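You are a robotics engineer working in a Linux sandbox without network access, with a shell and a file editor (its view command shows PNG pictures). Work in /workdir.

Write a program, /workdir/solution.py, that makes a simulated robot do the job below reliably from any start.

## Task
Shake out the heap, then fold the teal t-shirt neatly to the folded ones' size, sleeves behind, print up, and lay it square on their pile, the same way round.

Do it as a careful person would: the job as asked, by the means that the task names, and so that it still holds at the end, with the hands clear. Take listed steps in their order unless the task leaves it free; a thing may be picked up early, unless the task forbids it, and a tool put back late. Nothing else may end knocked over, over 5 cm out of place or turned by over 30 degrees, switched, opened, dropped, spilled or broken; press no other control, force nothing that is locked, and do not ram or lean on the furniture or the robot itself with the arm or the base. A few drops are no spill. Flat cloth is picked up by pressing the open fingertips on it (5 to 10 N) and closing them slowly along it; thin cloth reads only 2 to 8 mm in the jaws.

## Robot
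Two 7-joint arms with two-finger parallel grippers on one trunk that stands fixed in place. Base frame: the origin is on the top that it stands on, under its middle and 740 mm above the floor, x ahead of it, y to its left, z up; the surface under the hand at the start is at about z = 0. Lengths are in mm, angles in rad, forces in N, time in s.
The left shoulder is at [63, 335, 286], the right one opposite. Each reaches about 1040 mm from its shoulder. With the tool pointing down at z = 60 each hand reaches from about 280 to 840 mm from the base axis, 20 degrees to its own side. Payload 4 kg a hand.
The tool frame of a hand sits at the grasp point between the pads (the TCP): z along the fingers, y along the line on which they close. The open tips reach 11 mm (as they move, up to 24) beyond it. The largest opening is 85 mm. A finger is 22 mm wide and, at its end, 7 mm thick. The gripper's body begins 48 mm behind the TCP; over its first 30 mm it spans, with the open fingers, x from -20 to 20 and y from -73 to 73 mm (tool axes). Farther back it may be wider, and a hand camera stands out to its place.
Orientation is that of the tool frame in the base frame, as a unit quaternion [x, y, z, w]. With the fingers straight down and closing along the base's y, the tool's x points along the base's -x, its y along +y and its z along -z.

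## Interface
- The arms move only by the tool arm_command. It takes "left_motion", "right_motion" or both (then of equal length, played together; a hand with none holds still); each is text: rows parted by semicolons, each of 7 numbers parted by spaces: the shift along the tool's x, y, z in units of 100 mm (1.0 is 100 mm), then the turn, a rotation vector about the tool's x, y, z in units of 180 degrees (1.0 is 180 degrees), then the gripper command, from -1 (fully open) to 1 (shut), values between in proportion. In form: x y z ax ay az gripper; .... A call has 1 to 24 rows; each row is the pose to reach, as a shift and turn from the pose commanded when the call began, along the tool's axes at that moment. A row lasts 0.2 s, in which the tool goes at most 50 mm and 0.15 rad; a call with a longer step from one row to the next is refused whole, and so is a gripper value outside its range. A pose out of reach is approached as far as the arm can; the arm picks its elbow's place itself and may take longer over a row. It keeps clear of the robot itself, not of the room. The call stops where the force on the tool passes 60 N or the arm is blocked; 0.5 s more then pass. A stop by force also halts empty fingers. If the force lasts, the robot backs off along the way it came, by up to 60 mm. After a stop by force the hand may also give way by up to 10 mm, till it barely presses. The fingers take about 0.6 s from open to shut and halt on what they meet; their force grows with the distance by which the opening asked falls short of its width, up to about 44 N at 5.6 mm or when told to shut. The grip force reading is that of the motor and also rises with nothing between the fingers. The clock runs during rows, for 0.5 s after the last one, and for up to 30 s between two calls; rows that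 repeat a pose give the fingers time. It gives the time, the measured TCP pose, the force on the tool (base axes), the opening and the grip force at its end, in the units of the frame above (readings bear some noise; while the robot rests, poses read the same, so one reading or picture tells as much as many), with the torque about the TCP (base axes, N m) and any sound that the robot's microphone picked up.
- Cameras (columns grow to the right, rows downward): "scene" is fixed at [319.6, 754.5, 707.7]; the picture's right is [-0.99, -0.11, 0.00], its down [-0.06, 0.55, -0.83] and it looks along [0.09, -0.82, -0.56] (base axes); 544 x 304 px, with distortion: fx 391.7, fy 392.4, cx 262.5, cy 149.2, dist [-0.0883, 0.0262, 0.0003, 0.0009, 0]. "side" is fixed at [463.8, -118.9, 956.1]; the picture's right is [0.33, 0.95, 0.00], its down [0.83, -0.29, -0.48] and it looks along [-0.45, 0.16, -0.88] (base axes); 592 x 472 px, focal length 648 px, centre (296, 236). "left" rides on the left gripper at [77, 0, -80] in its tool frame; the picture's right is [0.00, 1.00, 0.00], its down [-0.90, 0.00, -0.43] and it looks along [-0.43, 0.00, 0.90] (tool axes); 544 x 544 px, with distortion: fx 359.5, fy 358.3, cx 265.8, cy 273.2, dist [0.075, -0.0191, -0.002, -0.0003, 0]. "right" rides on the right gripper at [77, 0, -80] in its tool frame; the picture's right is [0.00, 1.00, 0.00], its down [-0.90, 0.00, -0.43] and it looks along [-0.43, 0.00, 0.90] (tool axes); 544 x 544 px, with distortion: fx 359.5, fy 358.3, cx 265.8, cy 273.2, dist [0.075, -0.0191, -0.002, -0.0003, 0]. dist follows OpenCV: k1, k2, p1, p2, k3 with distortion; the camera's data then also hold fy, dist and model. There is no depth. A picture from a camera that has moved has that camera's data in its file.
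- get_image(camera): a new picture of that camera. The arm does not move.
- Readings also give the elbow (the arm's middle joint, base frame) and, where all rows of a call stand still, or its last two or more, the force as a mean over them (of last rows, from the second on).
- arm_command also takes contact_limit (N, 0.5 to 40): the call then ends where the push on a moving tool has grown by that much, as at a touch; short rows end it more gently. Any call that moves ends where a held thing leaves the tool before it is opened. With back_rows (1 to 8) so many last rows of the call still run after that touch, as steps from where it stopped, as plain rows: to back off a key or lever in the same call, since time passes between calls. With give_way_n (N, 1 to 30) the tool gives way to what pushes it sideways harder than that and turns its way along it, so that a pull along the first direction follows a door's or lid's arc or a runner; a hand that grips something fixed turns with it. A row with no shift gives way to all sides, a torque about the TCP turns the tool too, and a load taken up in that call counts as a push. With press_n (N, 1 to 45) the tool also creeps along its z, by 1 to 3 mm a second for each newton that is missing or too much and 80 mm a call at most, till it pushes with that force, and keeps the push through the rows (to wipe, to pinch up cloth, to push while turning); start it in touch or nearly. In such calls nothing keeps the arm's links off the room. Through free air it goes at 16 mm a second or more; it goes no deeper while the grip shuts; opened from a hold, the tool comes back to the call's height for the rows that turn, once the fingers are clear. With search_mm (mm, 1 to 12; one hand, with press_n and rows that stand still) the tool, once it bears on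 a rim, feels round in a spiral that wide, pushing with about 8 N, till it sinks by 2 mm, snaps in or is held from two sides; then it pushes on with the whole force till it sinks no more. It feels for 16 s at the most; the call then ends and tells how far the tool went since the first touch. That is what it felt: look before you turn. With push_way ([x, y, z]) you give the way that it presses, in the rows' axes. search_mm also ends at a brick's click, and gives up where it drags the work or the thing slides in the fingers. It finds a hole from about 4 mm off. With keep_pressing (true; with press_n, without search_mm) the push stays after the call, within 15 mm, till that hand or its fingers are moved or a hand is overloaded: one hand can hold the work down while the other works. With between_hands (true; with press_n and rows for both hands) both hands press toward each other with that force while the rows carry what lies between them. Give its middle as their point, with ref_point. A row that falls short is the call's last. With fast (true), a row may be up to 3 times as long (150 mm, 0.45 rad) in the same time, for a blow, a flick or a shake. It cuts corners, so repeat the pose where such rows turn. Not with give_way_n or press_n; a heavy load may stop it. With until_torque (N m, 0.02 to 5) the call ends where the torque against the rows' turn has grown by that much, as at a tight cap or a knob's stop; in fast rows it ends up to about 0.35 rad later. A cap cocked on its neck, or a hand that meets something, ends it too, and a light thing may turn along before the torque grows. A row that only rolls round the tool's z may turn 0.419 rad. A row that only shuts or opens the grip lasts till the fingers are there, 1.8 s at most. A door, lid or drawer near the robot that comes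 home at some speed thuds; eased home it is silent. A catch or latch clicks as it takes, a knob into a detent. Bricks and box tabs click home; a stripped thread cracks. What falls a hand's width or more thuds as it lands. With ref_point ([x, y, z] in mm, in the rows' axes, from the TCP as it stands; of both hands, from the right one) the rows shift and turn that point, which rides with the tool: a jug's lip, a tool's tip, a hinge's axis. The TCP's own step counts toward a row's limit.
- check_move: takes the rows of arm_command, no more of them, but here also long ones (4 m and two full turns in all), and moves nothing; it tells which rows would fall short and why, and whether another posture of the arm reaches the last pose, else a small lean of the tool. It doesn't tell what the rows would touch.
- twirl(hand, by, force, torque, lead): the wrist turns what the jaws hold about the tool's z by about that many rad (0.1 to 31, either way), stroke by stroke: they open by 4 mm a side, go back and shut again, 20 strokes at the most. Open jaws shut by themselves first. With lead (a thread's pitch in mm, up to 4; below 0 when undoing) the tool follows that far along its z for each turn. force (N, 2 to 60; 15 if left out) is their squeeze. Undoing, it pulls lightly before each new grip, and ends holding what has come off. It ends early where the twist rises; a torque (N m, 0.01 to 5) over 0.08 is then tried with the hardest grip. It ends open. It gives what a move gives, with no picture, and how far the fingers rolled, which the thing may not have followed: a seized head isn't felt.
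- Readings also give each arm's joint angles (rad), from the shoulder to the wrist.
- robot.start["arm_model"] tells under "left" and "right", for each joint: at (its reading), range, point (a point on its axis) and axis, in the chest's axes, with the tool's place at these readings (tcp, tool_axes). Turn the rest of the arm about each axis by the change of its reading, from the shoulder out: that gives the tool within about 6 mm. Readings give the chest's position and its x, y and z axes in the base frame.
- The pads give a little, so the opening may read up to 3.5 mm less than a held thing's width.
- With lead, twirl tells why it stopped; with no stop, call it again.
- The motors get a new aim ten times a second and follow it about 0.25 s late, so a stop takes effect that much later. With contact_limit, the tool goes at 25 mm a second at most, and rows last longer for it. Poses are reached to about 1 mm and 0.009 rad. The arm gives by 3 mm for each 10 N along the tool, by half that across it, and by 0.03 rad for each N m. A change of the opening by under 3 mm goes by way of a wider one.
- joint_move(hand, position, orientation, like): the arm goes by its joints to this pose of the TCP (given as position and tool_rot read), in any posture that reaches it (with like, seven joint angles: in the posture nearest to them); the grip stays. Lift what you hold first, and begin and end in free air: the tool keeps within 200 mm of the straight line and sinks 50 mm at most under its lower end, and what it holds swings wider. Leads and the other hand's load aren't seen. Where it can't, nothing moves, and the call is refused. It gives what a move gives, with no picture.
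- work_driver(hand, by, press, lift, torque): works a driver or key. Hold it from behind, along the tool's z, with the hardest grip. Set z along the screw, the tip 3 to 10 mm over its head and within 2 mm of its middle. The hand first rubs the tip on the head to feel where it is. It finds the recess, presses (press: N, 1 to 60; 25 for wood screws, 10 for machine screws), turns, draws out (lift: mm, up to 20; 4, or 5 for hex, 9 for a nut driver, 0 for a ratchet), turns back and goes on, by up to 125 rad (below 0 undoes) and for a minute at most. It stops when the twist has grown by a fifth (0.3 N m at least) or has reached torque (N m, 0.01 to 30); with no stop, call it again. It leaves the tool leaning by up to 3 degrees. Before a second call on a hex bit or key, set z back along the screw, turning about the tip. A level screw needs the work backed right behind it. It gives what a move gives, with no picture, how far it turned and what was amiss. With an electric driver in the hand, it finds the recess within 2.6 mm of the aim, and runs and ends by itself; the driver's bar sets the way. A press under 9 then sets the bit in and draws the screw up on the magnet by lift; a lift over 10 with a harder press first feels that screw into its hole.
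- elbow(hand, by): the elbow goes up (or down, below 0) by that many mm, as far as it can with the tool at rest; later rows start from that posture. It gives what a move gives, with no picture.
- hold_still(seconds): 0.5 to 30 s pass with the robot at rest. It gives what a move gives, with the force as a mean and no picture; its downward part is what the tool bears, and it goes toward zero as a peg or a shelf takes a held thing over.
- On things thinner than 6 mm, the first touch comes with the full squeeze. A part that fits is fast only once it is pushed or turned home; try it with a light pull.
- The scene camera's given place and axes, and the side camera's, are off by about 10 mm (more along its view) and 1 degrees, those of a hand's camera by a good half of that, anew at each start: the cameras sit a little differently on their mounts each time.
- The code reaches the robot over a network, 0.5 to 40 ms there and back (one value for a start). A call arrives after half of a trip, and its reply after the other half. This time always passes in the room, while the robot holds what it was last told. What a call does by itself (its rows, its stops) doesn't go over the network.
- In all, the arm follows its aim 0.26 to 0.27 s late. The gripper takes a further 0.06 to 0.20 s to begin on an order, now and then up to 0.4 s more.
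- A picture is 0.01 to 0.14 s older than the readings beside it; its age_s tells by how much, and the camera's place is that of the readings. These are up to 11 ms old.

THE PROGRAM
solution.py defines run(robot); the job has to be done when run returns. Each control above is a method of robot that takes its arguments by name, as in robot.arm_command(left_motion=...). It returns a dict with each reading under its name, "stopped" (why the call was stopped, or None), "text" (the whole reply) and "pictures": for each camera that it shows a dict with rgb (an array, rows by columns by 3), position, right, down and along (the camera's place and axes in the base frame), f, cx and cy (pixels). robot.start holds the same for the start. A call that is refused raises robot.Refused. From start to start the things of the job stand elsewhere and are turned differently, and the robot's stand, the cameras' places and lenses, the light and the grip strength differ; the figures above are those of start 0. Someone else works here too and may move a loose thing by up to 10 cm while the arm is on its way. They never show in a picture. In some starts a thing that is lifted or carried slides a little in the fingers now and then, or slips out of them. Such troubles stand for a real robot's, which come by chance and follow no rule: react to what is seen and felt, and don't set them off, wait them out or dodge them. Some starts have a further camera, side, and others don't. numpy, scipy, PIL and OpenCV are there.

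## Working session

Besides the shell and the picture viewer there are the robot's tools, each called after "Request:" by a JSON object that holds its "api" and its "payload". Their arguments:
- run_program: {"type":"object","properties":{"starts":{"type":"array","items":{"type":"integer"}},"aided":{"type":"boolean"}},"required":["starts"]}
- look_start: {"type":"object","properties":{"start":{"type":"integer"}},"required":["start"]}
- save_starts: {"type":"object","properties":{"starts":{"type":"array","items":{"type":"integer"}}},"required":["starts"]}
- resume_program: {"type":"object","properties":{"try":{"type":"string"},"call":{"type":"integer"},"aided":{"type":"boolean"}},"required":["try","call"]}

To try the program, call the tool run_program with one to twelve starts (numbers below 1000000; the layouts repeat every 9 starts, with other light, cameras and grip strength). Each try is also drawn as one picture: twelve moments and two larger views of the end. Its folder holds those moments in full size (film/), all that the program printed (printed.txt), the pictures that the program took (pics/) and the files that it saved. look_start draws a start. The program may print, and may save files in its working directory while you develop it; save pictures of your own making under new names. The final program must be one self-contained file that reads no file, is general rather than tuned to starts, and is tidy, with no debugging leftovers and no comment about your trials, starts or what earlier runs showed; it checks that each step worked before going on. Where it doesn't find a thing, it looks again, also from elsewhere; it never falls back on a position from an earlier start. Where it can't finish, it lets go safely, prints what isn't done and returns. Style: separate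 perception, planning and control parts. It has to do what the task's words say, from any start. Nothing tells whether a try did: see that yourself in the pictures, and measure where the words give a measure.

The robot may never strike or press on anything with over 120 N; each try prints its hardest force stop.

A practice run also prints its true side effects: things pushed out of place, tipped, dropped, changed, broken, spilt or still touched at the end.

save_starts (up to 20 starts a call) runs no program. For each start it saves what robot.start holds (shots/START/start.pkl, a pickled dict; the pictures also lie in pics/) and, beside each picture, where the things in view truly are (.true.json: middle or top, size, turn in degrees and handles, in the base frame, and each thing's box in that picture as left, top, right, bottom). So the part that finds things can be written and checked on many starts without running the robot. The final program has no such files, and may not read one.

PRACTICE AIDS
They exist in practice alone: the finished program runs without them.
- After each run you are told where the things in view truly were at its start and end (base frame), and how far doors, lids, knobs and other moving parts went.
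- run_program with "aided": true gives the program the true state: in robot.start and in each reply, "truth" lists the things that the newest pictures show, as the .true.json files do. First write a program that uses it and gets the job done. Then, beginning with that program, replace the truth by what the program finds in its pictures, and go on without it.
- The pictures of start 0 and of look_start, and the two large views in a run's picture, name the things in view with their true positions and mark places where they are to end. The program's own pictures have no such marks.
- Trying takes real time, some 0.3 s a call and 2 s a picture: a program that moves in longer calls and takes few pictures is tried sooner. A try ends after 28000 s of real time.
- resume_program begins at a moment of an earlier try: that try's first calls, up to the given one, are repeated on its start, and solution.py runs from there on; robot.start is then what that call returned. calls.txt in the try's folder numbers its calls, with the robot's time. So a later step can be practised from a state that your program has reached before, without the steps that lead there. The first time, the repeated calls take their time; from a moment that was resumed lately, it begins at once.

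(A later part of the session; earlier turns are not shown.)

```bash
cd /workdir; cat src/b_shirt.py src/c_arms.py
```

```text
# ------------------------------------------------------------------ perception: the shirt

# The shirt's cut as (along, aside) from the middle of its hem; the other half mirrors it.
CUT = {"hem": (0, 161), "armpit": (263, 161), "cuff": (250, 205), "sleeve": (345, 245),
       "shoulder": (397, 133), "collar": (437, 52), "nape": (422, 0)}
CUT_MIDDLE = np.array([220.0, 0.0])
CUT_FLOWER = np.array([308.0, 0.0])
CUT_ORIGIN = np.array([-500.0, -700.0])


def depth_map(mask, cell):
    """Distance from the mask's outline, positive inside."""
    inside, outside = (cv2.distanceTransform(part.astype(np.uint8), cv2.DIST_L2, 5) for part in (mask, ~mask))
    return cell * np.where(mask, inside - 0.5, 0.5 - outside)


def look_up(grid, origin, cell, points):
    return ndimage.map_coordinates(grid, np.moveaxis((points - origin) / cell, -1, 0), order=1, mode="nearest")


def draw_cut():
    half = np.array(list(CUT.values()), float)
    outline = (np.r_[half, half[::-1] * [1, -1]] - CUT_ORIGIN) / CELL
    return cv2.fillPoly(np.zeros((700, 700), np.uint8), [np.int32(outline[:, ::-1].round())], 1) > 0


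CUT_MASK = draw_cut()
CUT_AREA = CUT_MASK.sum() * CELL ** 2
CUT_DEPTH = depth_map(CUT_MASK, CELL)


def cut_depth(points):
    return look_up(CUT_DEPTH, CUT_ORIGIN, CELL, points)


@dataclass
class Corner:
    point: np.ndarray
    inward: np.ndarray
    angle: float


class Outline:
    """The shirt's silhouette on the table map, its corners, and what shows of its pink flower."""

    def __init__(self, mask, pink):
        self.mask = mask
        self.points = MAP_POINTS[mask]
        self.centre = self.points.mean(0)
        self.cover = len(self.points) * CELL ** 2 / CUT_AREA
        self.depths = depth_map(mask, CELL)
        self.flower_area = (pink & mask).sum() * CELL ** 2
        self.flower = MAP_POINTS[pink & mask].mean(0) if self.flower_area > 300 else None
        contours, _ = cv2.findContours(mask.astype(np.uint8), cv2.RETR_EXTERNAL, cv2.CHAIN_APPROX_NONE)
        ring = MAP_ORIGIN + CELL * max(contours, key=len)[:, 0, ::-1]
        ring = np.r_[ring, ring[:1]]
        run = np.r_[0, np.cumsum(np.linalg.norm(np.diff(ring, axis=0), axis=1))]
        self.edge = np.stack([np.interp(np.arange(0, run[-1], CELL), run, axis) for axis in ring.T], 1)
        self.span = 2 * cv2.minEnclosingCircle(self.edge.astype(np.float32))[1]
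        self.corners = self.find_corners()

    def depth(self, points):
        return look_up(self.depths, MAP_ORIGIN, CELL, np.atleast_2d(points))

    def find_corners(self, reach=15):
        legs = [np.roll(self.edge, step, 0) - self.edge for step in (reach, -reach)]
        back, ahead = (leg / np.maximum(np.linalg.norm(leg, axis=1, keepdims=True), 1e-6) for leg in legs)
        angles = np.degrees(np.arccos(np.clip((back * ahead).sum(1), -1, 1)))
        inward = (back + ahead) / np.maximum(np.linalg.norm(back + ahead, axis=1, keepdims=True), 1e-6)
        angles[self.depth(self.edge + 10 * inward) < 1] = 180
        angles = ndimage.gaussian_filter1d(angles, 1, mode="wrap")
        tips = (angles == ndimage.minimum_filter1d(angles, 2 * reach + 1, mode="wrap")) & (angles < 150)
        return [Corner(self.edge[k], inward[k], angles[k]) for k in np.flatnonzero(tips)]


def find_shirt(views, z):
    """The shirt's outline from one or more views, and the points where it may go on unseen."""
    teal = pink = seen = np.zeros(MAP_POINTS.shape[:2], bool)
    for view in views:
        colours, visible = view.top_view(z)
        teal = teal | is_teal(colours) & visible & ~seen
        pink = pink | is_pink(colours) & visible & ~seen
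        seen = seen | visible
    teal = largest_part(ndimage.binary_opening(teal))
    if teal.sum() * CELL ** 2 < 0.03 * CUT_AREA:
        return None, []
    pink = ndimage.binary_opening(pink, iterations=2) & ndimage.binary_closing(
        teal, np.ones((9, 9)), iterations=4)
    mask = largest_part(teal | ndimage.binary_dilation(pink, iterations=2))
    return Outline(mask, pink), MAP_POINTS[ndimage.binary_dilation(mask) & ~seen]


@dataclass
class Layout:
    """The cut laid over a silhouette, folded once along a line given by its normal and offset."""
    frame: Box
    normal: float
    offset: float
    match: float = 0.0

    def beyond(self, cut_points):
        return (cut_points - CUT_MIDDLE) @ heading(self.normal) - self.offset

    def mirrored(self, cut_points):
        return cut_points - 2 * self.beyond(cut_points)[..., None] * heading(self.normal)

    def depth(self, points):
        local = self.frame.local(points)
        return np.minimum(-self.beyond(local), np.maximum(cut_depth(local), cut_depth(self.mirrored(local))))

    def place(self, cut_point):
        cut_point = np.array(cut_point, float)
        return self.frame.point(*(self.mirrored(cut_point) if self.beyond(cut_point) > 0 else cut_point))

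    def overlap(self, cut_point):
        """How deep this point of the cut lies in the other layer; below 0 where it lies alone."""
        return float(cut_depth(self.mirrored(np.array([cut_point], float)))[0])


class LayoutFinder:
    """Matches silhouettes against the cut, flat or folded once."""
    RADII = np.arange(6, 340, 12)[:, None]
    POLAR = RADII[..., None] * heading(np.arange(0, 360, 5)).T
    NO_FOLD = 600

    def __init__(self):
        grid = np.moveaxis(np.mgrid[-200:640:12, -420:420:12], 0, -1).astype(float)
        folds = [(0, self.NO_FOLD), *itertools.product(range(0, 360, 15), range(0, 220, 25))]
        self.layouts = [Layout(Box(np.zeros(2), 0, 0, 0), *fold) for fold in folds]
        self.centres = [grid[layout.depth(grid) > 0].mean(0) for layout in self.layouts]
        shapes = np.array([layout.depth(centre + self.POLAR) > 0
                           for layout, centre in zip(self.layouts, self.centres)]) * self.RADII
        self.sizes = shapes.sum((1, 2))
        self.spectra = np.fft.rfft(shapes).conj()

    def find(self, outline):
        shape = outline.depth(outline.centre + self.POLAR) > 0
        shared = np.fft.irfft((self.spectra * np.fft.rfft(shape)).sum(1))
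        matches = shared / (self.sizes[:, None] + (shape * self.RADII).sum() - shared)
        near = MAP_POINTS[::5, ::5][outline.depths[::5, ::5] > -70]
        found = []
        for k in {0, *np.argsort(-matches.max(1))[:8]}:
            angle = 5 * matches[k].argmax()
            origin = Box(outline.centre, angle, 0, 0).point(*-self.centres[k])
            guess = [*origin, angle, self.layouts[k].normal, self.layouts[k].offset]
            found.append(self.refine(guess, near, outline))
        return max(found, key=lambda layout: layout.match + 0.015 * (layout.offset == self.NO_FOLD))

    @staticmethod
    def refine(guess, points, outline):
        seen = np.tanh(outline.depth(points) / 15)

        def build(values):
            return Layout(Box(values[:2], values[2], 0, 0), values[3], values[4])

        def errors(values):
            layout = build(values)
            misses = np.tanh(layout.depth(points) / 15) - seen
            if outline.flower is None:
                return misses
            return np.r_[misses, max(distance(layout.place(CUT_FLOWER), outline.flower) - 35, 0) / 8]

        result = optimize.least_squares(errors, guess, x_scale=[4, 4, 1, 1, 4], ftol=2e-3, max_nfev=15)
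        layout = build(result.x)
        inside = layout.depth(points) > 0
        layout.match = (inside & (seen > 0)).sum() / (inside | (seen > 0)).sum()
        if outline.flower is not None:
            layout.match -= result.fun[-1] / 50
        return layout


# ------------------------------------------------------------------ planning: arms

FRONT_WALL, RIGHT_WALL = 728, -432
SHELF_EDGE = np.array([515, 685])
POLE = np.array([[20, 0, 50, 60], [-20, 0, 170, 35], [-60, 0, 290, 35], [-100, 0, 410, 35]])
HAND_BALLS = np.array([[0, 0, -10, 20], [0, 28, -65, 30], [0, -28, -65, 30], [0, 0, -125, 45],
                       [0, 0, -190, 45], [0, 0, -250, 48], [0, 0, -310, 50],
                       [80, 0, -88, 22], [62, 0, -175, 32]])
FINGER_REACH = 24


def pose(point, z, yaw=-180, lean=(0, 0), opening=0):
    return np.array([point[0], point[1], z, yaw, lean[0], lean[1], opening], float)


def tool_axes(poses):
    flat = np.radians(np.reshape(poses, (-1, 7)))
    zero = np.zeros(len(flat))
    tilt = Rotation.from_rotvec(np.c_[-flat[:, 5], flat[:, 4], zero])
    turn = Rotation.from_rotvec(np.c_[zero, zero, flat[:, 3]])
    axes = (tilt * turn).as_matrix() @ np.diag([-1.0, 1.0, -1.0])
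    return axes.reshape(np.shape(poses)[:-1] + (3, 3))


def tips_at(point, z, yaw, lean, opening=0):
    """The pose that puts the fingertips at this point and height."""
    result = pose(point, z, yaw, lean, opening)
    result[:3] -= FINGER_REACH * tool_axes(result)[:, 2]
    return result


def shifted(start, shift, opening=None):
    result = np.array(start, float)
    result[:3] += shift
    if opening is not None:
        result[6] = opening
    return result


def subdivide(routes, step, turn):
    """Fills in the hands' routes (arrays [..., waypoint, 7]) in step with each other."""
    legs = {hand: np.diff(route, axis=-2) for hand, route in routes.items()}
    sizes = [np.maximum(np.linalg.norm(leg[..., :3], axis=-1) / step,
                        np.linalg.norm(leg[..., 3:6], axis=-1) / turn) for leg in legs.values()]
    counts = np.max([size.reshape(-1, size.shape[-1]).max(0) for size in sizes], axis=0)
    counts = np.maximum(np.ceil(counts), 1).astype(int)
    leg = np.repeat(np.arange(len(counts)), counts)
    part = np.concatenate([np.arange(1, n + 1) / n for n in counts])[:, None]
    return {hand: routes[hand][..., leg, :] + part * legs[hand][..., leg, :] for hand in routes}


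class Arm:
    """Kinematics of one arm, for many postures at once; its body is a chain of balls."""

    def __init__(self, model, chest):
        self.rest = np.array(model["at"])
        self.limits = np.array(model["range"]).T
        self.points = np.array(model["point"]) + chest
        self.axes = np.array(model["axis"]) / np.linalg.norm(model["axis"], axis=1)[:, None]
        self.skews = np.array([np.cross(np.eye(3), axis) for axis in self.axes])
        self.tcp = np.array(model["tcp"]) + chest
        self.tool = np.array(model["tool_axes"]).T
        self.radii = np.r_[[50] * 3, [48] * 6, [52], [44] * 3, HAND_BALLS[:, 3]]

    def forward(self, joints):
        turn = np.tile(np.eye(3), (len(joints), 1, 1))
        shift = np.zeros((len(joints), 3))
        points, axes = [], []
        for k, angle in enumerate((joints - self.rest).T[:, :, None, None]):
            points.append(turn @ self.points[k] + shift)
            axes.append(turn @ self.axes[k])
            skew = self.skews[k]
            turn = turn @ (np.eye(3) + np.sin(angle) * skew + (1 - np.cos(angle)) * (skew @ skew))
            shift = points[k] - turn @ self.points[k]
        return turn @ self.tcp + shift, turn @ self.tool, np.stack(points, 1), np.stack(axes, 1)

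    def solve(self, joints, poses, rounds):
        """The nearest postures that reach the poses, and by how much they miss them."""
        wanted = tool_axes(poses)
        for left in range(rounds, -1, -1):
            tcp, tool, points, axes = self.forward(joints)
            twist = np.cross(tool, wanted, axis=1).sum(2) / 2
            error = np.c_[(poses[:, :3] - tcp) / 300, twist]
            if left:
                rates = np.concatenate([np.cross(axes, tcp[:, None] - points) / 300, axes], 2)
                gram = rates.transpose(0, 2, 1) @ rates + 1e-3 * np.eye(6)
                change = (rates @ np.linalg.solve(gram, error[..., None]))[..., 0]
                change /= np.maximum(1, np.abs(change).max(1, keepdims=True) / 0.4)
                joints = np.clip(joints + change, self.limits[0] + 0.04, self.limits[1] - 0.04)
        return joints, 300 * np.linalg.norm(error, axis=1)

    def balls(self, joints):
        tcp, tool, points, _ = self.forward(joints)
        shoulder, elbow, wrist = (points[:, None, k] for k in (1, 3, 5))
        return np.concatenate([
            shoulder * [1, 1, 0] + np.array([50, 130, 210])[:, None] * [0, 0, 1],
            shoulder + np.linspace(0, 1, 7)[:, None] * (elbow - shoulder),
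            elbow + np.linspace(0.25, 0.75, 3)[:, None] * (wrist - elbow),
            tcp[:, None] + HAND_BALLS[:, :3] @ tool.transpose(0, 2, 1)], 1)

    def follow(self, joints, paths):
        """Balls along each path [option, step, 7], and each path's least clearance from the room."""
        joints = np.tile(joints, (len(paths), 1))
        balls, reached = [], np.ones(len(paths), bool)
        for poses in paths.transpose(1, 0, 2):
            joints, miss = self.solve(joints, poses, 3)
            reached &= miss < 6
            balls.append(self.balls(joints))
        balls = np.stack(balls, 1)
        shelf = np.linalg.norm(np.maximum(SHELF_EDGE - balls[..., ::2], 0), axis=-1)
        pole = (np.linalg.norm(balls[..., None, :] - POLE[:, :3], axis=-1) - POLE[:, 3]).min(-1)
        room = np.min([FRONT_WALL - balls[..., 0], balls[..., 1] - RIGHT_WALL, shelf, pole], 0)
        own = (np.linalg.norm(balls[:, :, 13:, None] - balls[:, :, None, :7], axis=-1)
               - self.radii[13:, None] - self.radii[:7]).min((1, 2, 3))
        clearance = np.minimum((room - self.radii).min((1, 2)), own)
        return balls, np.where(reached, clearance, -np.inf)

    def elbow_up(self, hand, target):
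        """The posture for a pose in which the elbow stands above the line to the wrist."""
        wrist = target[:3] + tool_axes(target) @ HAND_BALLS[6, :3]
        base = np.radians(bearing(wrist - self.points[1])) * self.axes[0, 2]
        return self.solve(np.array([[base, 0.4, 0, 1.6, 0, 1.1, 0]]), target[None], 30)[0][0]


class RoutePlanner:
    """Picks, out of several ways to do a move, the cheapest that keeps both arms clear."""

    def __init__(self, start):
        chest = np.array(start["chest position"], float)
        self.arms = {hand: Arm(start["arm_model"][hand], chest) for hand in HANDS}

    def choose(self, joints, poses, options):
        """options: for each moving hand a list of (cost, waypoints). Gives (cost, routes) or None."""
        length = len(next(iter(options.values()))[0][1])
        offered = {hand: options.get(hand, [(0, [poses[hand]] * length)]) for hand in HANDS}
        routes = {hand: np.array([[poses[hand], *way] for _, way in offered[hand]]) for hand in HANDS}
        paths = subdivide(routes, 50, 17)
        balls, clear, ranked = {}, {}, {}
        for hand in HANDS:
            balls[hand], clear[hand] = self.arms[hand].follow(joints[hand], paths[hand])
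            costs = np.array([cost for cost, _ in offered[hand]]) + self.crowding(clear[hand])
            ranked[hand] = [(costs[k], k) for k in np.flatnonzero(clear[hand] > 0)]
        reach = self.arms["left"].radii[:, None] + self.arms["right"].radii
        best = None
        for (cost_l, i), (cost_r, j) in sorted(itertools.product(ranked["left"], ranked["right"]),
                                               key=lambda pair: pair[0][0] + pair[1][0]):
            if best and best[0] <= cost_l + cost_r:
                break
            gaps = np.linalg.norm(balls["left"][i][:, :, None] - balls["right"][j][:, None], axis=-1)
            gap = (gaps - reach).min() - 5
            cost = cost_l + cost_r + self.crowding(gap)
            if gap > 0 and (best is None or cost < best[0]):
                picks = {"left": i, "right": j}
                best = cost, {hand: routes[hand][picks[hand], 1:] for hand in options}
        return best

    @staticmethod
    def crowding(clearance):
        return 1.5 * np.clip(25 - clearance, 0, 25)
```

```bash
cd /workdir; cat src/d_plan.py
```

```text
# ------------------------------------------------------------------ planning: the cloth

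UP = np.array([0, 0, 1.0])
PARKED = pose((420, -230), 200, opening=30)
HANG_X, HANG_Z = 360, 480
LAY_END_X = 606
WIDEST_HOLD = 540
PINCH_OPENING = 30


@dataclass
class Grip:
    """A place to pinch: the jaws close along the axis, or turned from it by one of the turns."""
    point: np.ndarray
    axis: float
    top: float = 2
    turns: tuple = (0,)


def camera_over(point, height, yaw=-180):
    """The pose in which the hand camera looks down on the point from this height."""
    result = pose(point, height, yaw, 13 * heading(yaw), 85)
    result[:3] -= tool_axes(result) @ [77, 0, -80]
    return result


def pinch_poses(grip):
    """(cost, pose just over the cloth) for every way of taking a grip; both tips land together."""
    for turn, half_turns in itertools.product(grip.turns, range(-2, 3)):
        yaw = wrap(grip.axis + turn - 90, 180) + 180 * half_turns
        for lean in (0, 10, -10, 18, -18, 26, -26) if -320 < yaw < -40 else ():
            cost = 0.5 * abs(turn) + 0.6 * abs(lean) + 0.03 * abs(yaw + 180)
            yield cost, tips_at(grip.point, grip.top + 10, yaw, lean * heading(yaw), PINCH_OPENING)


def backed_off(start, by, opening=None):
    return shifted(start, -by * tool_axes(start)[:, 2], opening)


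def pick_and_carry(grip, carries):
    """Routes that come down on the grip and go on by each of carries(pose), with their costs."""
    return [(cost + extra, [backed_off(at, 80), at, *way])
            for cost, at in pinch_poses(grip) for extra, way in carries(at)]


def lift_options(grips, middle):
    """Both hands take their grips and raise them side by side, the left hand to the left."""
    line = grips["left"].point - grips["right"].point
    turn = wrap(90 - bearing(line))

    def lift(side):
        place = (HANG_X, hold_middle(middle, np.linalg.norm(line)) + side * np.linalg.norm(line) / 2)

        def carries(at):
            yaw = np.clip(at[3] + turn, -280, -80)
            yield 0.3 * abs(yaw - at[3] - turn), [shifted(at, 70 * UP, 0), pose(place, HANG_Z, yaw)]
        return carries

    return {hand: pick_and_carry(grips[hand], lift(side)) for hand, side in zip(HANDS, (1, -1))}


def hold_middle(middle, spread):
    return max(middle, spread / 2 - 100)


def lay_options(held, first_x):
    """The hanging shirt touches down near the robot and is drawn out away from it."""
    options = {}
    for hand, start in held.items():
        y, yaw = start[1], start[3]
        options[hand] = [(0.3 * (abs(inward) - back), [
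            pose((first_x, y), HANG_Z - 20, yaw, (0, inward)),
            pose((0.45 * first_x + 0.55 * LAY_END_X, y), 190, yaw),
            tips_at((LAY_END_X - 60, y), 30, yaw, (back, 0)),
            tips_at((LAY_END_X, y), 8, yaw, (back, 0))])
            for inward, back in itertools.product((0, 12, -12), (0, -10, -20))]
    return options


def toss_options(grip):
    """The left hand alone takes a grip and raises the shirt clear of the table."""
    def carries(at):
        yield 0, [shifted(at, 130 * UP, 0), pose((400, 110), 400, -180, (-20, 0)), pose((430, 110), 570, -180, (-45, 0))]
    return {"left": pick_and_carry(grip, carries)}


def trail_options():
    """The shirt that hangs from the left hand is drawn out in a line across the table."""
    return {"left": [(0, [pose((430, -40), 480, -180, (-35, 0)), pose((430, 230), 170, -180, (-10, 0)),
                          tips_at((430, 410), 10, -180, (0, 0))])]}


def fold_options(grips, ends, rises, top):
    """Each hand carries its grip in an arch and sets it down at its end."""
    def arch(hand):
        def carries(at):
            for extra in [np.zeros(2), *(size * heading(way) for size in (10, 20) for way in (0, 90, 180, 270))]:
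                start, end = shifted(at, -10 * UP, 0), tips_at(ends[hand], top + 6, at[3], at[4:6] + extra)
                yield 0.5 * np.linalg.norm(extra), [
                    shifted(start + (end - start) * (1 - np.cos(angle)) / 2, rises[hand] * np.sin(angle) * UP)
                    for angle in np.linspace(0, np.pi, 9)[1:]]
        return carries

    return {hand: pick_and_carry(grips[hand], arch(hand)) for hand in HANDS}


def raise_options(grips, package):
    """Both hands peel the folded shirt off the table by its folded edge."""
    forward = np.r_[heading(package.angle), 0]

    def carries(at):
        if abs(at[3] + 90) < 60:
            start = shifted(at, 0 * UP, 0)
            yield 0, [shifted(start, along * forward + rise * UP) for along, rise in ((45, 95), (115, 205), (110, 270))]

    return {hand: pick_and_carry(grips[hand], carries) for hand in HANDS}


def stack_options(pile, top, spread, short):
    """The hanging package is laid on the pile neck first, short of home by that much; the last
    two waypoints take the empty hands away."""
    end = short - pile.length / 2 + 25
    steps = ((end + 200, top + 235), (end + 200, top + 190), (end + 85, top + 70), (end, top + 22))
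    yaw = pile.angle - 90

    def way(side, first, last):
        leans = np.linspace(first, last, 4)[[0, 0, 2, 3]]
        down = [tips_at(pile.point(along, side * spread / 2), z, yaw, lean) for (along, z), lean in zip(steps, leans)]
        return [*down, backed_off(down[-1], 50, PINCH_OPENING), shifted(down[0], (0, 0, 0), PINCH_OPENING)]

    left = [(0.3 * lean, way(1, *[lean * heading(pile.angle + 90)] * 2)) for lean in (0, 8, 16, 24)]
    right = [(0.3 * (first + last), way(-1, first * heading(-105), last * heading(toward)))
             for first, last, toward in itertools.product((40, 48, 56, 64), (22, 30, 38), (-90, -75, -60, -45, -30))]
    return {"left": left, "right": right}


def drag_options(grip, shift):
    def carries(at):
        start = shifted(at, 0 * UP, 0)
        yield 0, [shifted(start, 4 * UP), shifted(start, np.r_[shift, 4]), shifted(start, np.r_[shift, -4])]
    return {"left": pick_and_carry(grip, carries)}


def corner_grip(corner, axis=None):
    inset = np.clip(11 / np.sin(np.radians(corner.angle) / 2), 11, 20)
    point = corner.point + inset * corner.inward
    if axis is None:
        return Grip(point, bearing(corner.inward), 6, (0, 30, -30, 60, -60, 90))
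    return Grip(point, axis, 2, (0, 25, -25, 90))


def free_corners(outline, layout):
    """The silhouette's corners that are corners of the cut lying alone, by (name, side)."""
    found = {}
    for name, side in itertools.product(("hem", "sleeve", "cuff", "shoulder", "collar"), (1, -1)):
        cut_point = np.array(CUT[name], float) * [1, side]
        place = layout.place(cut_point)
        corner = min(outline.corners, key=lambda c: distance(c.point, place) + 0.2 * c.angle)
        alone = layout.overlap(cut_point) < -15 or abs(layout.beyond(cut_point)) < 25
        if alone and distance(corner.point, place) < (35 if name == "hem" else 55):
            found[name, side] = corner
    return found


def hem_corners(outline, layout):
    """The hem's corners as (the one on the left, the one on the right, looking toward the neck)."""
    corners = free_corners(outline, layout) if layout.match > 0.8 else {}
    pair = [corners[key] for key in (("hem", 1), ("hem", -1)) if key in corners]
    if len(pair) < 2 or max(corner.angle for corner in pair) > 125:
        return None
    if not 200 < distance(pair[0].point, pair[1].point) < 345:
        return None
    inward = pair[0].inward + pair[1].inward
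    return pair if (pair[0].point - pair[1].point) @ across(inward) > 0 else pair[::-1]


def print_is_up(outline, layout):
    """Which face of the shirt's lower part is up: True, False, or None if it does not show."""
    if layout.beyond(CUT_FLOWER) > -25 or layout.overlap(CUT_FLOWER) > 25 or layout.beyond(np.zeros(2)) > 0:
        return None
    return outline.flower_area > 1200


def side_grips(outline, frame, side):
    """Grips on one side edge of the flat shirt, at the hem and on top of the sleeve."""
    axis = frame.angle + 90
    hem = next((frame.point(22, side * aside) for aside in range(160, 120, -2)
                if outline.depth(frame.point(22, side * aside))[0] > 10), None)
    sleeve = next((frame.point(along, side * aside) for aside in (174, 162, 150) for along in range(372, 330, -3)
                   if outline.depth(frame.point(along, side * aside))[0] > 10), None)
    if hem is None or sleeve is None:
        return None
    return Grip(hem, axis, 2, (0, 20, -20)), Grip(sleeve, axis, 2, (0, 20, -20, 40, -40))


def both_ways(first, second):
    return [{"left": first, "right": second}, {"left": second, "right": first}]


def opening_holds(outline, layout, last_ends):
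    """Two-handed holds that should open the shirt further: (name, grips), the most promising first."""
    hem = hem_corners(outline, layout)
    if hem:
        grips = [corner_grip(corner, bearing(hem[0].point - hem[1].point)) for corner in hem]
        face = print_is_up(outline, layout)
        for up in (face,) if face is not None else (False, True):
            yield "hem", [both_ways(*grips)[not up]]
    if layout.match > 0.8:
        corners = free_corners(outline, layout)
        tops = ("sleeve", "shoulder", "cuff")
        pairs = [(("hem", side), (name, side)) for name in tops for side in (1, -1)]
        pairs += [((name, 1), (other, -1)) for name in tops for other in tops]
        for first, second in pairs:
            if first in corners and second in corners:
                points = corners[first].point, corners[second].point
                if distance(*points) > 200 and not are_ends(points, last_ends):
                    yield first[0] + "-" + second[0], both_ways(corner_grip(corners[first]), corner_grip(corners[second]))
    for first, second in sorted(itertools.combinations(outline.corners, 2),
                                key=lambda pair: -promise(outline, pair, last_ends))[:6]:
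        if distance(first.point, second.point) > 180:
            yield "corners", both_ways(corner_grip(first), corner_grip(second))


def are_ends(points, ends):
    return len(ends) == 2 and all(min(distance(point, end) for end in ends) < 70 for point in points)


def promise(outline, pair, last_ends):
    """Sharp corners far apart are likely true corners; cloth on both sides of them would hang folded."""
    first, second = pair
    share = np.mean((outline.points - first.point) @ across(second.point - first.point) > 0)
    return (distance(first.point, second.point) - 1.5 * (first.angle + second.angle) - 150 * min(share, 1 - share)
            - 300 * are_ends((first.point, second.point), last_ends))


def lone_grips(outline):
    """Single grips, the sharpest and most outlying corner first."""
    ranked = sorted(outline.corners, key=lambda corner: corner.angle - 0.5 * distance(corner.point, outline.centre))
    return [corner_grip(corner) for corner in ranked]


def lies_ready(outline, layout):
    """Whether the shirt lies flat, print down, with its neck toward the robot."""
    frame = layout.frame
    if layout.match < 0.9 or outline.flower is not None or abs(wrap(frame.angle - 180)) > 12:
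        return False
    body = [frame.point(along, side * aside) for side in (1, -1) for along, aside in (
        (8, 0), (8, 80), (12, 148), (100, 150), (200, 150), (300, 172), (350, 150), (385, 115), (412, 52), (408, 0))]
    return outline.depth(np.array(body)).min() > -3
```

```bash
cd /workdir; cat src/e_control.py src/f_task.py
```

```text
# ------------------------------------------------------------------ control

class Hands:
    """Moves the two hands along routes of poses and checks that they got there."""

    def __init__(self, robot):
        self.robot = robot
        self.reading = robot.start
        self.planner = RoutePlanner(robot.start)
        self.aim = {hand: pose((0, 0), 0, opening=self.width(hand)) for hand in HANDS}

    def position(self, hand):
        return np.array(self.reading[hand + "_position"], float)

    def axes(self, hand):
        return Rotation.from_quat(self.reading[hand + "_tool_rot"]).as_matrix()

    def width(self, hand):
        return self.reading[hand + "_gripper_width"]

    def pose(self, hand):
        """The measured pose, with the opening last asked for."""
        axes, aim = self.axes(hand), self.aim[hand]
        up = -axes[:, 2]
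        lean = heading(bearing(up)) * np.degrees(np.arccos(min(up[2], 1)))
        left_over = tool_axes(pose((0, 0), 0, aim[3], lean)).T @ axes
        yaw = aim[3] - bearing(left_over[:, 0])
        return pose(self.position(hand), self.position(hand)[2], yaw, lean, aim[6])

    def plan(self, options):
        joints = {hand: np.array(self.reading[hand + "_joint angles"]) for hand in HANDS}
        return self.planner.choose(joints, {hand: self.pose(hand) for hand in HANDS}, options)

    def rows(self, hand, poses):
        axes = self.axes(hand)
        shifts = (poses[:, :3] - self.position(hand)) @ axes / 100
        turns = Rotation.from_matrix(axes.T @ tool_axes(poses)).as_rotvec() / np.pi
        grips = np.clip(1 - 2 * poses[:, 6] / 85, -1, 1)
        return "; ".join(" ".join(f"{value:.5f}" for value in row) for row in np.c_[shifts, turns, grips])

    def play(self, paths, **options):
        """Plays one pose a row; gives why the robot stopped early, if it did."""
        for first in range(0, len(next(iter(paths.values()))), 24):
            part = {hand: np.array(path[first:first + 24]) for hand, path in paths.items()}
            motions = {hand + "_motion": self.rows(hand, poses) for hand, poses in part.items()}
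            self.reading = self.robot.arm_command(**motions, **options)
            self.aim.update({hand: poses[-1] for hand, poses in part.items()})
            if self.reading["stopped"]:
                return self.reading["stopped"]
            if not options.keys() & {"press_n", "contact_limit"}:
                for hand in part:
                    if distance(self.position(hand), self.aim[hand][:3]) > 15:
                        return f"the {hand} hand fell short"
        return None

    def travel(self, routes, step=45, **options):
        routes = {hand: np.array([self.pose(hand), *route]) for hand, route in routes.items()}
        if step > 50:
            options["fast"] = True
        return self.play(subdivide(routes, step, min(step / 6, 20)), **options)

    def move(self, routes, step=45):
        stopped = self.travel(routes, step)
        if stopped:
            raise Trouble(stopped)

    def take_posture(self, hand, target):
        """Goes to a pose by the joints, which also puts the elbow on top."""
        self.reading = self.robot.joint_move(
            hand=hand, position=target[:3].tolist(),
            orientation=Rotation.from_matrix(tool_axes(target)).as_quat().tolist(),
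            like=self.planner.arms[hand].elbow_up(hand, target).tolist())
        self.aim[hand] = np.r_[target[:6], self.aim[hand][6]]

    def picture(self):
        return self.robot.get_image(camera="left")["pictures"]["left"]

    def go(self, targets):
        """Takes empty hands to their targets, together or one ahead of the other."""
        options = {}
        for hand, target in targets.items():
            start = self.pose(hand)
            raised = shifted(start, max(target[2] - start[2], 0) * UP)
            level = shifted(target, (start[2] - target[2]) * UP)
            options[hand] = [(cost, [via, target]) for cost, via in
                             ((0, (start + target) / 2), (5, start), (5, target), (8, raised), (8, level))]
        plan = self.plan(options)
        if plan is None:
            raise Trouble("no clear way for the arms")
        self.move(plan[1], 110)

    def pinch(self, routes):
        """Comes down on the cloth, presses on it and closes the jaws; checks that they hold cloth."""
        self.move({hand: route[:1] for hand, route in routes.items()}, 110)
        self.move({hand: [backed_off(route[1], 8)] for hand, route in routes.items()})
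        openings = np.r_[[1] * 5, np.linspace(0.8, 0, 5), 0, 0]
        paths = {hand: [shifted(self.pose(hand), 0.3 * (k % 2) * self.axes(hand)[:, 0], share * route[1][6])
                        for k, share in enumerate(openings)] for hand, route in routes.items()}
        self.play(paths, press_n=6.5)
        return self.holding(routes)

    def holding(self, hands):
        return all(0.7 < self.width(hand) < 20 for hand in hands)

    def carry(self, routes, step=45):
        self.move(routes, step)
        if not self.holding(routes):
            raise Trouble("the cloth slipped out of the jaws")

    def release(self, hands, retreat=80):
        self.play({hand: [shifted(self.pose(hand), rise * UP, PINCH_OPENING) for rise in (1, 2, 3, 4)] for hand in hands})
        self.move({hand: [backed_off(self.pose(hand), retreat)] for hand in hands})

    def stretch(self, widest):
        """Draws the hands apart until the cloth between them is taut."""
        extra = (widest - distance(self.position("left"), self.position("right"))) / 2
        if extra > 3:
            self.travel({hand: [shifted(self.pose(hand), (0, side * extra, 0))] for hand, side in zip(HANDS, (1, -1))},
                        10, contact_limit=2.5)
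            self.carry({hand: [shifted(self.pose(hand), (0, -3 * side, 0))] for hand, side in zip(HANDS, (1, -1))})

    def shake(self, hands, stroke):
        beats = (1, 1, -1, -1) * 3 + (0,)
        stopped = self.play({hand: [shifted(self.pose(hand), beat * stroke) for beat in beats] for hand in hands}, fast=True)
        if stopped or not self.holding(hands):
            raise Trouble(stopped or "the cloth slipped out of the jaws")


# ------------------------------------------------------------------ the job

class Job:
    def __init__(self, robot):
        self.hands = Hands(robot)
        self.finder = LayoutFinder()
        self.mount = np.zeros(6)
        self.pile = self.pile_top = None
        self.middle = 105
        self.last_ends = []

    # ---- looking

    def picture_from(self, target):
        self.hands.go({"left": target, "right": PARKED})
        return self.hands.picture()

    def view(self, point, height):
        return View(self.picture_from(camera_over(point, height)), self.mount)

    def survey_pile(self):
        self.hands.take_posture("left", pose((330, 430), 400))
        self.hands.take_posture("right", PARKED)
        round_trip = [pose((280, 480), 430, -260, opening=85), pose((190, 560), 270, -180, (-12, 0), 85),
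                      pose((280, 560), 430, -100, opening=85), pose((220, 330), 480, -180, (-12, 0), 85)]
        pictures = [self.picture_from(target) for target in round_trip]
        found = calibrate(pictures)
        if found is None:
            raise Trouble("the pile was not found")
        self.mount, flower = found
        self.pile_top = flower[2]
        piles = [find_pile(View(picture, self.mount), self.pile_top) for picture in pictures]
        self.pile = next((pile for pile in piles if pile), None)
        if self.pile is None:
            raise Trouble("the pile was not found")

    def look(self, point=None, height=590, z=3):
        """The shirt's outline; looks from further places until all of it has been seen."""
        point = (410, self.middle) if point is None else point
        views = [self.view(point, height)]
        elsewhere = [(300, 0), (300, 520), (480, 480)]
        for _ in range(4):
            outline, unseen = find_shirt(views, z)
            if outline and len(unseen) < 4:
                break
            if outline is None and not elsewhere:
                raise Trouble("the teal shirt was not found")
            point = np.clip(unseen.mean(0), (260, -60), (480, 560)) if outline else elsewhere.pop(0)
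            views.append(self.view(point, 520))
        self.views = views
        return outline

    # ---- shaking out

    def best_plan(self, choices):
        plans = [plan for plan in map(self.hands.plan, choices) if plan]
        return min(plans, key=lambda plan: plan[0])[1] if plans else None

    def toss(self, outline):
        """Lifts the shirt by one corner, shakes it and draws it out in a line."""
        routes = next(filter(None, (self.best_plan([toss_options(grip)]) for grip in lone_grips(outline))), None)
        if routes is None:
            raise Trouble("the shirt is out of reach")
        if not self.hands.pinch(routes):
            raise Trouble("the pinch missed")
        self.hands.carry({"left": routes["left"][2:]})
        self.hands.shake(["left"], 45 * UP)
        self.hands.carry(self.best_plan([trail_options()]))
        self.hands.release(["left"])
        self.last_ends = []

    def spread(self, routes):
        """Lifts the shirt with both hands, stretches and shakes it and draws it out on the table."""
        if not self.hands.pinch(routes):
            raise Trouble("the pinch missed")
        self.hands.carry({hand: route[2:] for hand, route in routes.items()})
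        self.hands.stretch(WIDEST_HOLD)
        self.hands.shake(HANDS, 25 * UP)
        held = {hand: self.hands.pose(hand) for hand in HANDS}
        spread = held["left"][1] - held["right"][1]
        sideways = hold_middle(self.middle, spread) + spread / 2 - held["left"][1]
        held = {hand: shifted(start, (0, sideways, 0)) for hand, start in held.items()}
        lay = next(filter(None, (self.best_plan([lay_options(held, x)]) for x in range(160, 400, 40))), None)
        if lay is None:
            raise Trouble("no clear way to lay the shirt down")
        self.hands.carry(lay, 40)
        self.last_ends = [self.hands.position(hand)[:2] for hand in HANDS]
        self.hands.release(HANDS)

    def shake_out(self):
        """Works on the shirt until it lies flat, print down; gives its outline and frame."""
        for _ in range(self.CYCLES):
            outline = self.look()
            layout = self.finder.find(outline)
            if lies_ready(outline, layout):
                return outline, layout.frame
            try:
                self.open_further(outline, layout)
            except Trouble as trouble:
                self.let_go(trouble)
        raise Trouble("the shirt could not be spread out")

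    CYCLES = 7

    def open_further(self, outline, layout):
        if outline.span > 320:
            for self.hold, choices in opening_holds(outline, layout, self.last_ends):
                routes = self.best_plan([lift_options(grips, self.middle) for grips in choices])
                if routes:
                    return self.spread(routes)
        return self.toss(outline)

    def let_go(self, trouble):
        """Sets down whatever is still held and draws the hands back."""
        low = {hand: [pose(self.hands.position(hand), min(self.hands.position(hand)[2], 110), *(
            lambda p: (p[3], p[4:6], p[6]))(self.hands.pose(hand)))] for hand in HANDS if self.hands.aim[hand][6] < 5}
        if low:
            self.hands.travel(low)
            self.hands.release(list(low))
        self.last_ends = []

    # ---- folding

    def fold(self, choices):
        routes = self.best_plan(choices)
        if routes is None:
            raise Trouble("the fold is out of reach")
        if not self.hands.pinch(routes):
            raise Trouble("the pinch missed")
        self.hands.carry({hand: route[2:] for hand, route in routes.items()})
        self.hands.release(HANDS)

    def fold_sides(self, outline, frame):
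        crease = self.pile.width / 2 + 2
        for side in (-1, 1):
            grips = side_grips(outline, frame, side)
            if grips is None:
                raise Trouble("a side edge is not in its place")
            spots = [frame.local(grip.point) for grip in grips]
            ends = [frame.point(along, side * (2 * crease - 6) - aside) for along, aside in spots]
            self.fold([fold_options(*parts, 4) for parts in zip(both_ways(*grips), both_ways(*ends), both_ways(45, 65))])
            outline = self.look()
        return fit_box(outline.mask, frame.angle)

    def fold_in_half(self, strip):
        hem = -strip.length / 2
        crease = strip.length / 2 - self.pile.length - 3
        asides = dict(zip(HANDS, (-68, 68)))
        grips = {hand: Grip(strip.point(hem + 10, aside), strip.angle, 6) for hand, aside in asides.items()}
        ends = {hand: strip.point(2 * crease - hem - 35, aside) for hand, aside in asides.items()}
        self.fold([fold_options(grips, ends, dict.fromkeys(HANDS, 150), 16)])
        return fit_box(self.look(z=10).mask, strip.angle)

    def stack(self, package):
        grips = {hand: Grip(package.point(8 - package.length / 2, aside), package.angle, 10)
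                 for hand, aside in zip(HANDS, (-66, 66))}
        routes = self.best_plan([raise_options(grips, package)])
        if routes is None:
            raise Trouble("the folded shirt is out of reach")
        if not self.hands.pinch(routes):
            raise Trouble("the pinch missed")
        self.hands.carry({hand: route[2:] for hand, route in routes.items()}, 35)
        lay = next(filter(None, (self.best_plan([stack_options(self.pile, 42, 132, short)])
                                 for short in range(0, 140, 15))), None)
        if lay is None:
            raise Trouble("the pile is out of reach")
        self.hands.carry({hand: route[:1] for hand, route in lay.items()}, 35)
        self.hands.travel({hand: route[1:-2] for hand, route in lay.items()}, 25)
        self.hands.release(HANDS, 50)
        self.hands.move({hand: route[-1:] for hand, route in lay.items()})

    def square_up(self):
        for _ in range(3):
            outline = self.look(self.pile.point(60), 500, 48)
            package = fit_box(outline.mask, self.pile.angle)
            edge = package.point(-package.length / 2)
            shift = self.pile.point(-self.pile.length / 2 - 2) - edge
            if shift @ heading(self.pile.angle) > -10:
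                return package
            grip = Grip(package.point(8 - package.length / 2), package.angle, 52)
            routes = self.best_plan([drag_options(grip, shift + 8 * heading(self.pile.angle))])
            if routes is None:
                raise Trouble("the pile is out of reach")
            if self.hands.pinch(routes):
                self.hands.carry({"left": routes["left"][2:]}, 15)
            self.hands.release(["left"])

    def do(self):
        self.survey_pile()
        strip = self.fold_sides(*self.shake_out())
        self.stack(self.fold_in_half(strip))
        self.square_up()


def run(robot):
    job = Job(robot)
    try:
        job.do()
    except (Trouble, robot.Refused) as trouble:
        job.let_go(trouble)
        print("Not done:", trouble)
```

```bash
cd /workdir; cat src/dev.py src/dev_draw.py src/dev_log.py tools/build.sh tools/sheet.py tools/fake.py; ls runs | tail -20
```

```text
# ---- development hooks
_D={'n':0,'truth':None,'last':None,'things':{}}
def _save():
    if _D['last']:
        views,o,L,truth,marks,text,z=_D['last']
        cv2.imwrite('s%02d.jpg'%_D['n'],draw_state(views,o,L,truth,marks,text,z)[...,::-1],[cv2.IMWRITE_JPEG_QUALITY,92])
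def _picture(self):
    r=self.robot.get_image(camera='left'); _D['clock']=r.get('clock')
    for t in r.get('truth') or []:
        if t['name'].startswith('teal'): _D['truth']=t
        else:
            old=_D['things'].get(t['name'])
            if old and distance(old['centre'],t['centre'])>4: log('MOVED',t['name'],old['centre'],t['centre'])
            _D['things'][t['name']]=t
    return r['pictures']['left']
Hands.picture=_picture
_look=Job.look
def look(self,point=None,height=590,z=3):
    o=_look(self,point,height,z); _D['n']+=1; L=self.finder.find(o); t=_D['truth']; r=self.hands.reading
    text='%d t%.0f cov %.2f m %.2f fl %.0f'%(_D['n'],r['clock'],o.cover,L.match,o.flower_area)
    _D['last']=[self.views,o,L if L.match>.7 else None,t,[],text,z]; _save()
    _pk.dump(dict(views=[v.__dict__ for v in self.views],truth=t,z=z,last_ends=self.last_ends,pile=self.pile.__dict__,things=_D['things']),open('s%02d.pkl'%_D['n'],'wb'))
    log('LOOK',text,'views',len(self.views),'open',t and t['lies_open'],'top',t and t['top_z'],'elR',r['right_elbow'],'elL',r['left_elbow'])
    return o
Job.look=look
_pinch=Hands.pinch
def pinch(self,routes,*a,**k):
    if _D['last']:
        _D['last'][4]+=[(v[1],(255,0,255) if h=='left' else (255,160,0)) for h,v in routes.items()]; _D['last'][5]+='\n'+str(getattr(_D['job'],'hold','')); _save()
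    t0=self.reading['clock']; ok=_pinch(self,routes,*a,**k); r=self.reading
    log(' pinch',getattr(_D['job'],'hold',''),ok,'%.0fs'%(r['clock']-t0),*[(h[0],self.pose(h)[:6].round().astype(int).tolist(),self.width(h),r[h+'_wrist_force'][2]) for h in routes]); _D['job'].hold=''
    return ok
Hands.pinch=pinch
_play=Hands.play
def play(self,paths,**o):
    s=_play(self,paths,**o); x=extras(self.reading)
    if (s or x) and not ('contact_limit' in o and 'touch' in str(s)): log('  play',list(o),s,'|',x[:200])
    if self.reading['right_elbow'][1]<-335: log('  ELBOW',self.reading['right_elbow'],self.pose('right'))
    return s
Hands.play=play
_stretch=Hands.stretch
def stretch(self,*a):
    d=distance(self.position('left'),self.position('right')); _stretch(self,*a)
    log('  stretch %.0f -> %.0f'%(d,distance(self.position('left'),self.position('right'))),[self.width(h) for h in HANDS],self.reading['right_wrist_force'])
Hands.stretch=stretch
_let_go=Job.let_go
def let_go(self,trouble,*a): log('TROUBLE',repr(trouble)); return _let_go(self,trouble,*a)
Job.let_go=let_go
_fit_box=fit_box
def fit_box(*a):
    b=_fit_box(*a); log('  box',b.centre,b.angle,b.length,b.width); return b
_init=Job.__init__
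def init(self,robot): _D['job']=self; _init(self,robot)
Job.__init__=init
_run=run
def run(robot):
    try: _run(robot)
    except Exception:
        import traceback; log('CRASH',traceback.format_exc())
    j=_D['job']; log('END',j.hands.reading['clock'],'mount',j.mount*[1,1,1,57,57,57],_D['truth'])
def draw_state(views,outline,layout=None,truth=None,marks=(),text='',z=3):
    img=np.zeros(MAP_POINTS.shape[:2]+(3,),np.uint8); seen=np.zeros(img.shape[:2],bool)
    for v in views:
        c,s=v.top_view(z); img[s&~seen]=c[s&~seen]; seen|=s
    px=lambda p: tuple(int(round(t)) for t in ((np.array(p[:2])-MAP_ORIGIN)/CELL)[::-1])
    if layout is not None:
        d=layout.depth(MAP_POINTS); img[np.abs(d)<1.2]=(255,255,255)
        for s in (1,-1):
            cv2.circle(img,px(layout.place(np.array(CUT['hem'])*[1,s])),6,(255,255,255),1)
    if outline is not None:
        for c in outline.corners:
            if c.angle<125: cv2.circle(img,px(c.point),2,(0,255,0),-1)
    if truth:
        for p,col in zip(truth['own_corners']+[truth['neck']],[(255,0,0)]*2+[(0,0,255)]*2+[(255,255,0)]): cv2.drawMarker(img,px(p),col,cv2.MARKER_TILTED_CROSS,8,2)
    for p,col in marks: cv2.circle(img,px(p),9,col,2)
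    img=np.ascontiguousarray(img[50:420,100:540][::-1,::-1])
    for i,t in enumerate(text.split('\n')):
        cv2.putText(img,t,(3,355-16*i),0,.5,(0,0,0),3); cv2.putText(img,t,(3,355-16*i),0,.5,(255,255,255),1)
    return img
import time as _t, pickle as _pk
_T0=_t.time()
def log(*a):
    open('log.txt','a').write('%4d '%(_t.time()-_T0)+' '.join(str(np.round(v,1).tolist()) if isinstance(v,(np.ndarray,float,np.floating)) else str(v) for v in a)+'\n')
_STD=('clock','left_','right_','chest')
def extras(r): return ' | '.join(l for l in r['text'].split('\n') if not l.startswith(_STD) and 'allow a turn' not in l)
#!/bin/bash
# build.sh [dev|final] [extra file]
cd /workdir
cat src/a_head.py src/b_see.py src/b_shirt.py src/c_arms.py src/d_plan.py src/e_control.py src/f_task.py > core.py
if [ "$1" = final ]; then cp core.py solution.py; else cat core.py src/dev_log.py src/dev_draw.py src/dev.py $2 > solution.py; fi
python3 -c "exec(open('solution.py').read())"
"""sheet.py RUN [width] [first] [count]: one row of state pictures per start"""
import sys,glob
from PIL import Image, ImageDraw
pat=sys.argv[1]; w=int(sys.argv[2]) if len(sys.argv)>2 else 220; a=int(sys.argv[3]) if len(sys.argv)>3 else 0; n=int(sys.argv[4]) if len(sys.argv)>4 else 9
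dirs=[d for p in pat.split(',') for d in sorted(glob.glob(f'/workdir/runs/{p}*'))]
rows=[(d,sorted(glob.glob(d+'/s*.jpg'))[a:][:n]) for d in dirs]; h=w*370//440
M=Image.new('RGB',(w*max(len(r) for _,r in rows),h*len(rows)))
for i,(d,r) in enumerate(rows):
    for k,f in enumerate(r): M.paste(Image.open(f).resize((w,h),Image.LANCZOS),(k*w,i*h))
    ImageDraw.Draw(M).text((2,i*h),d.split('/')[-1],fill=(255,255,0))
M.save('/workdir/view/a.png')
"""kinematic stand-in for Hands: offline feasibility checks"""
import pickle,time
exec(open('/workdir/core.py').read(),globals())
np.set_printoptions(suppress=True,linewidth=200)
ST=pickle.load(open('/workdir/shots/0/start.pkl','rb'))
class Fake(Hands):
    def __init__(s):
        s.planner=RoutePlanner(ST); s.aim={}; s.reading={}
        s.take_posture('left',camera_over((410,105),590)); s.take_posture('right',PARKED)
    def take_posture(s,h,t): s.aim[h]=t; s.reading[h+'_joint angles']=s.planner.arms[h].elbow_up(h,t)
    def pose(s,h): return s.aim[h]
    def position(s,h): return s.aim[h][:3]
    def axes(s,h): return tool_axes(s.aim[h])
    def width(s,h): return 3
    def play(s,paths,**k):
        for h,p in paths.items():
            q=s.reading[h+'_joint angles'][None]
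            for x in p: q,_=s.planner.arms[h].solve(q,np.array(x)[None],3)
            s.reading[h+'_joint angles']=q[0]; s.aim[h]=np.array(p[-1])
    def stretch(s,w): pass
    def elbow(s,h): return s.planner.arms[h].forward(s.reading[h+'_joint angles'][None])[2][0,3].round()
def fakejob():
    j=Job.__new__(Job); j.hands=Fake(); j.middle=105; j.last_ends=[]; return j
def brief(r): return r and {h:[np.round(v[k][:6]).astype(int).tolist() for k in (1,-1)] for h,v in r.items()}
010_start1
010_start2
010_start3
010_start4
010_start5
010_start6
010_start7
010_start8
011_start0
011_start1
011_start12
011_start13
011_start2
011_start3
011_start4
011_start5
011_start6
011_start7
011_start8
011_start9
```

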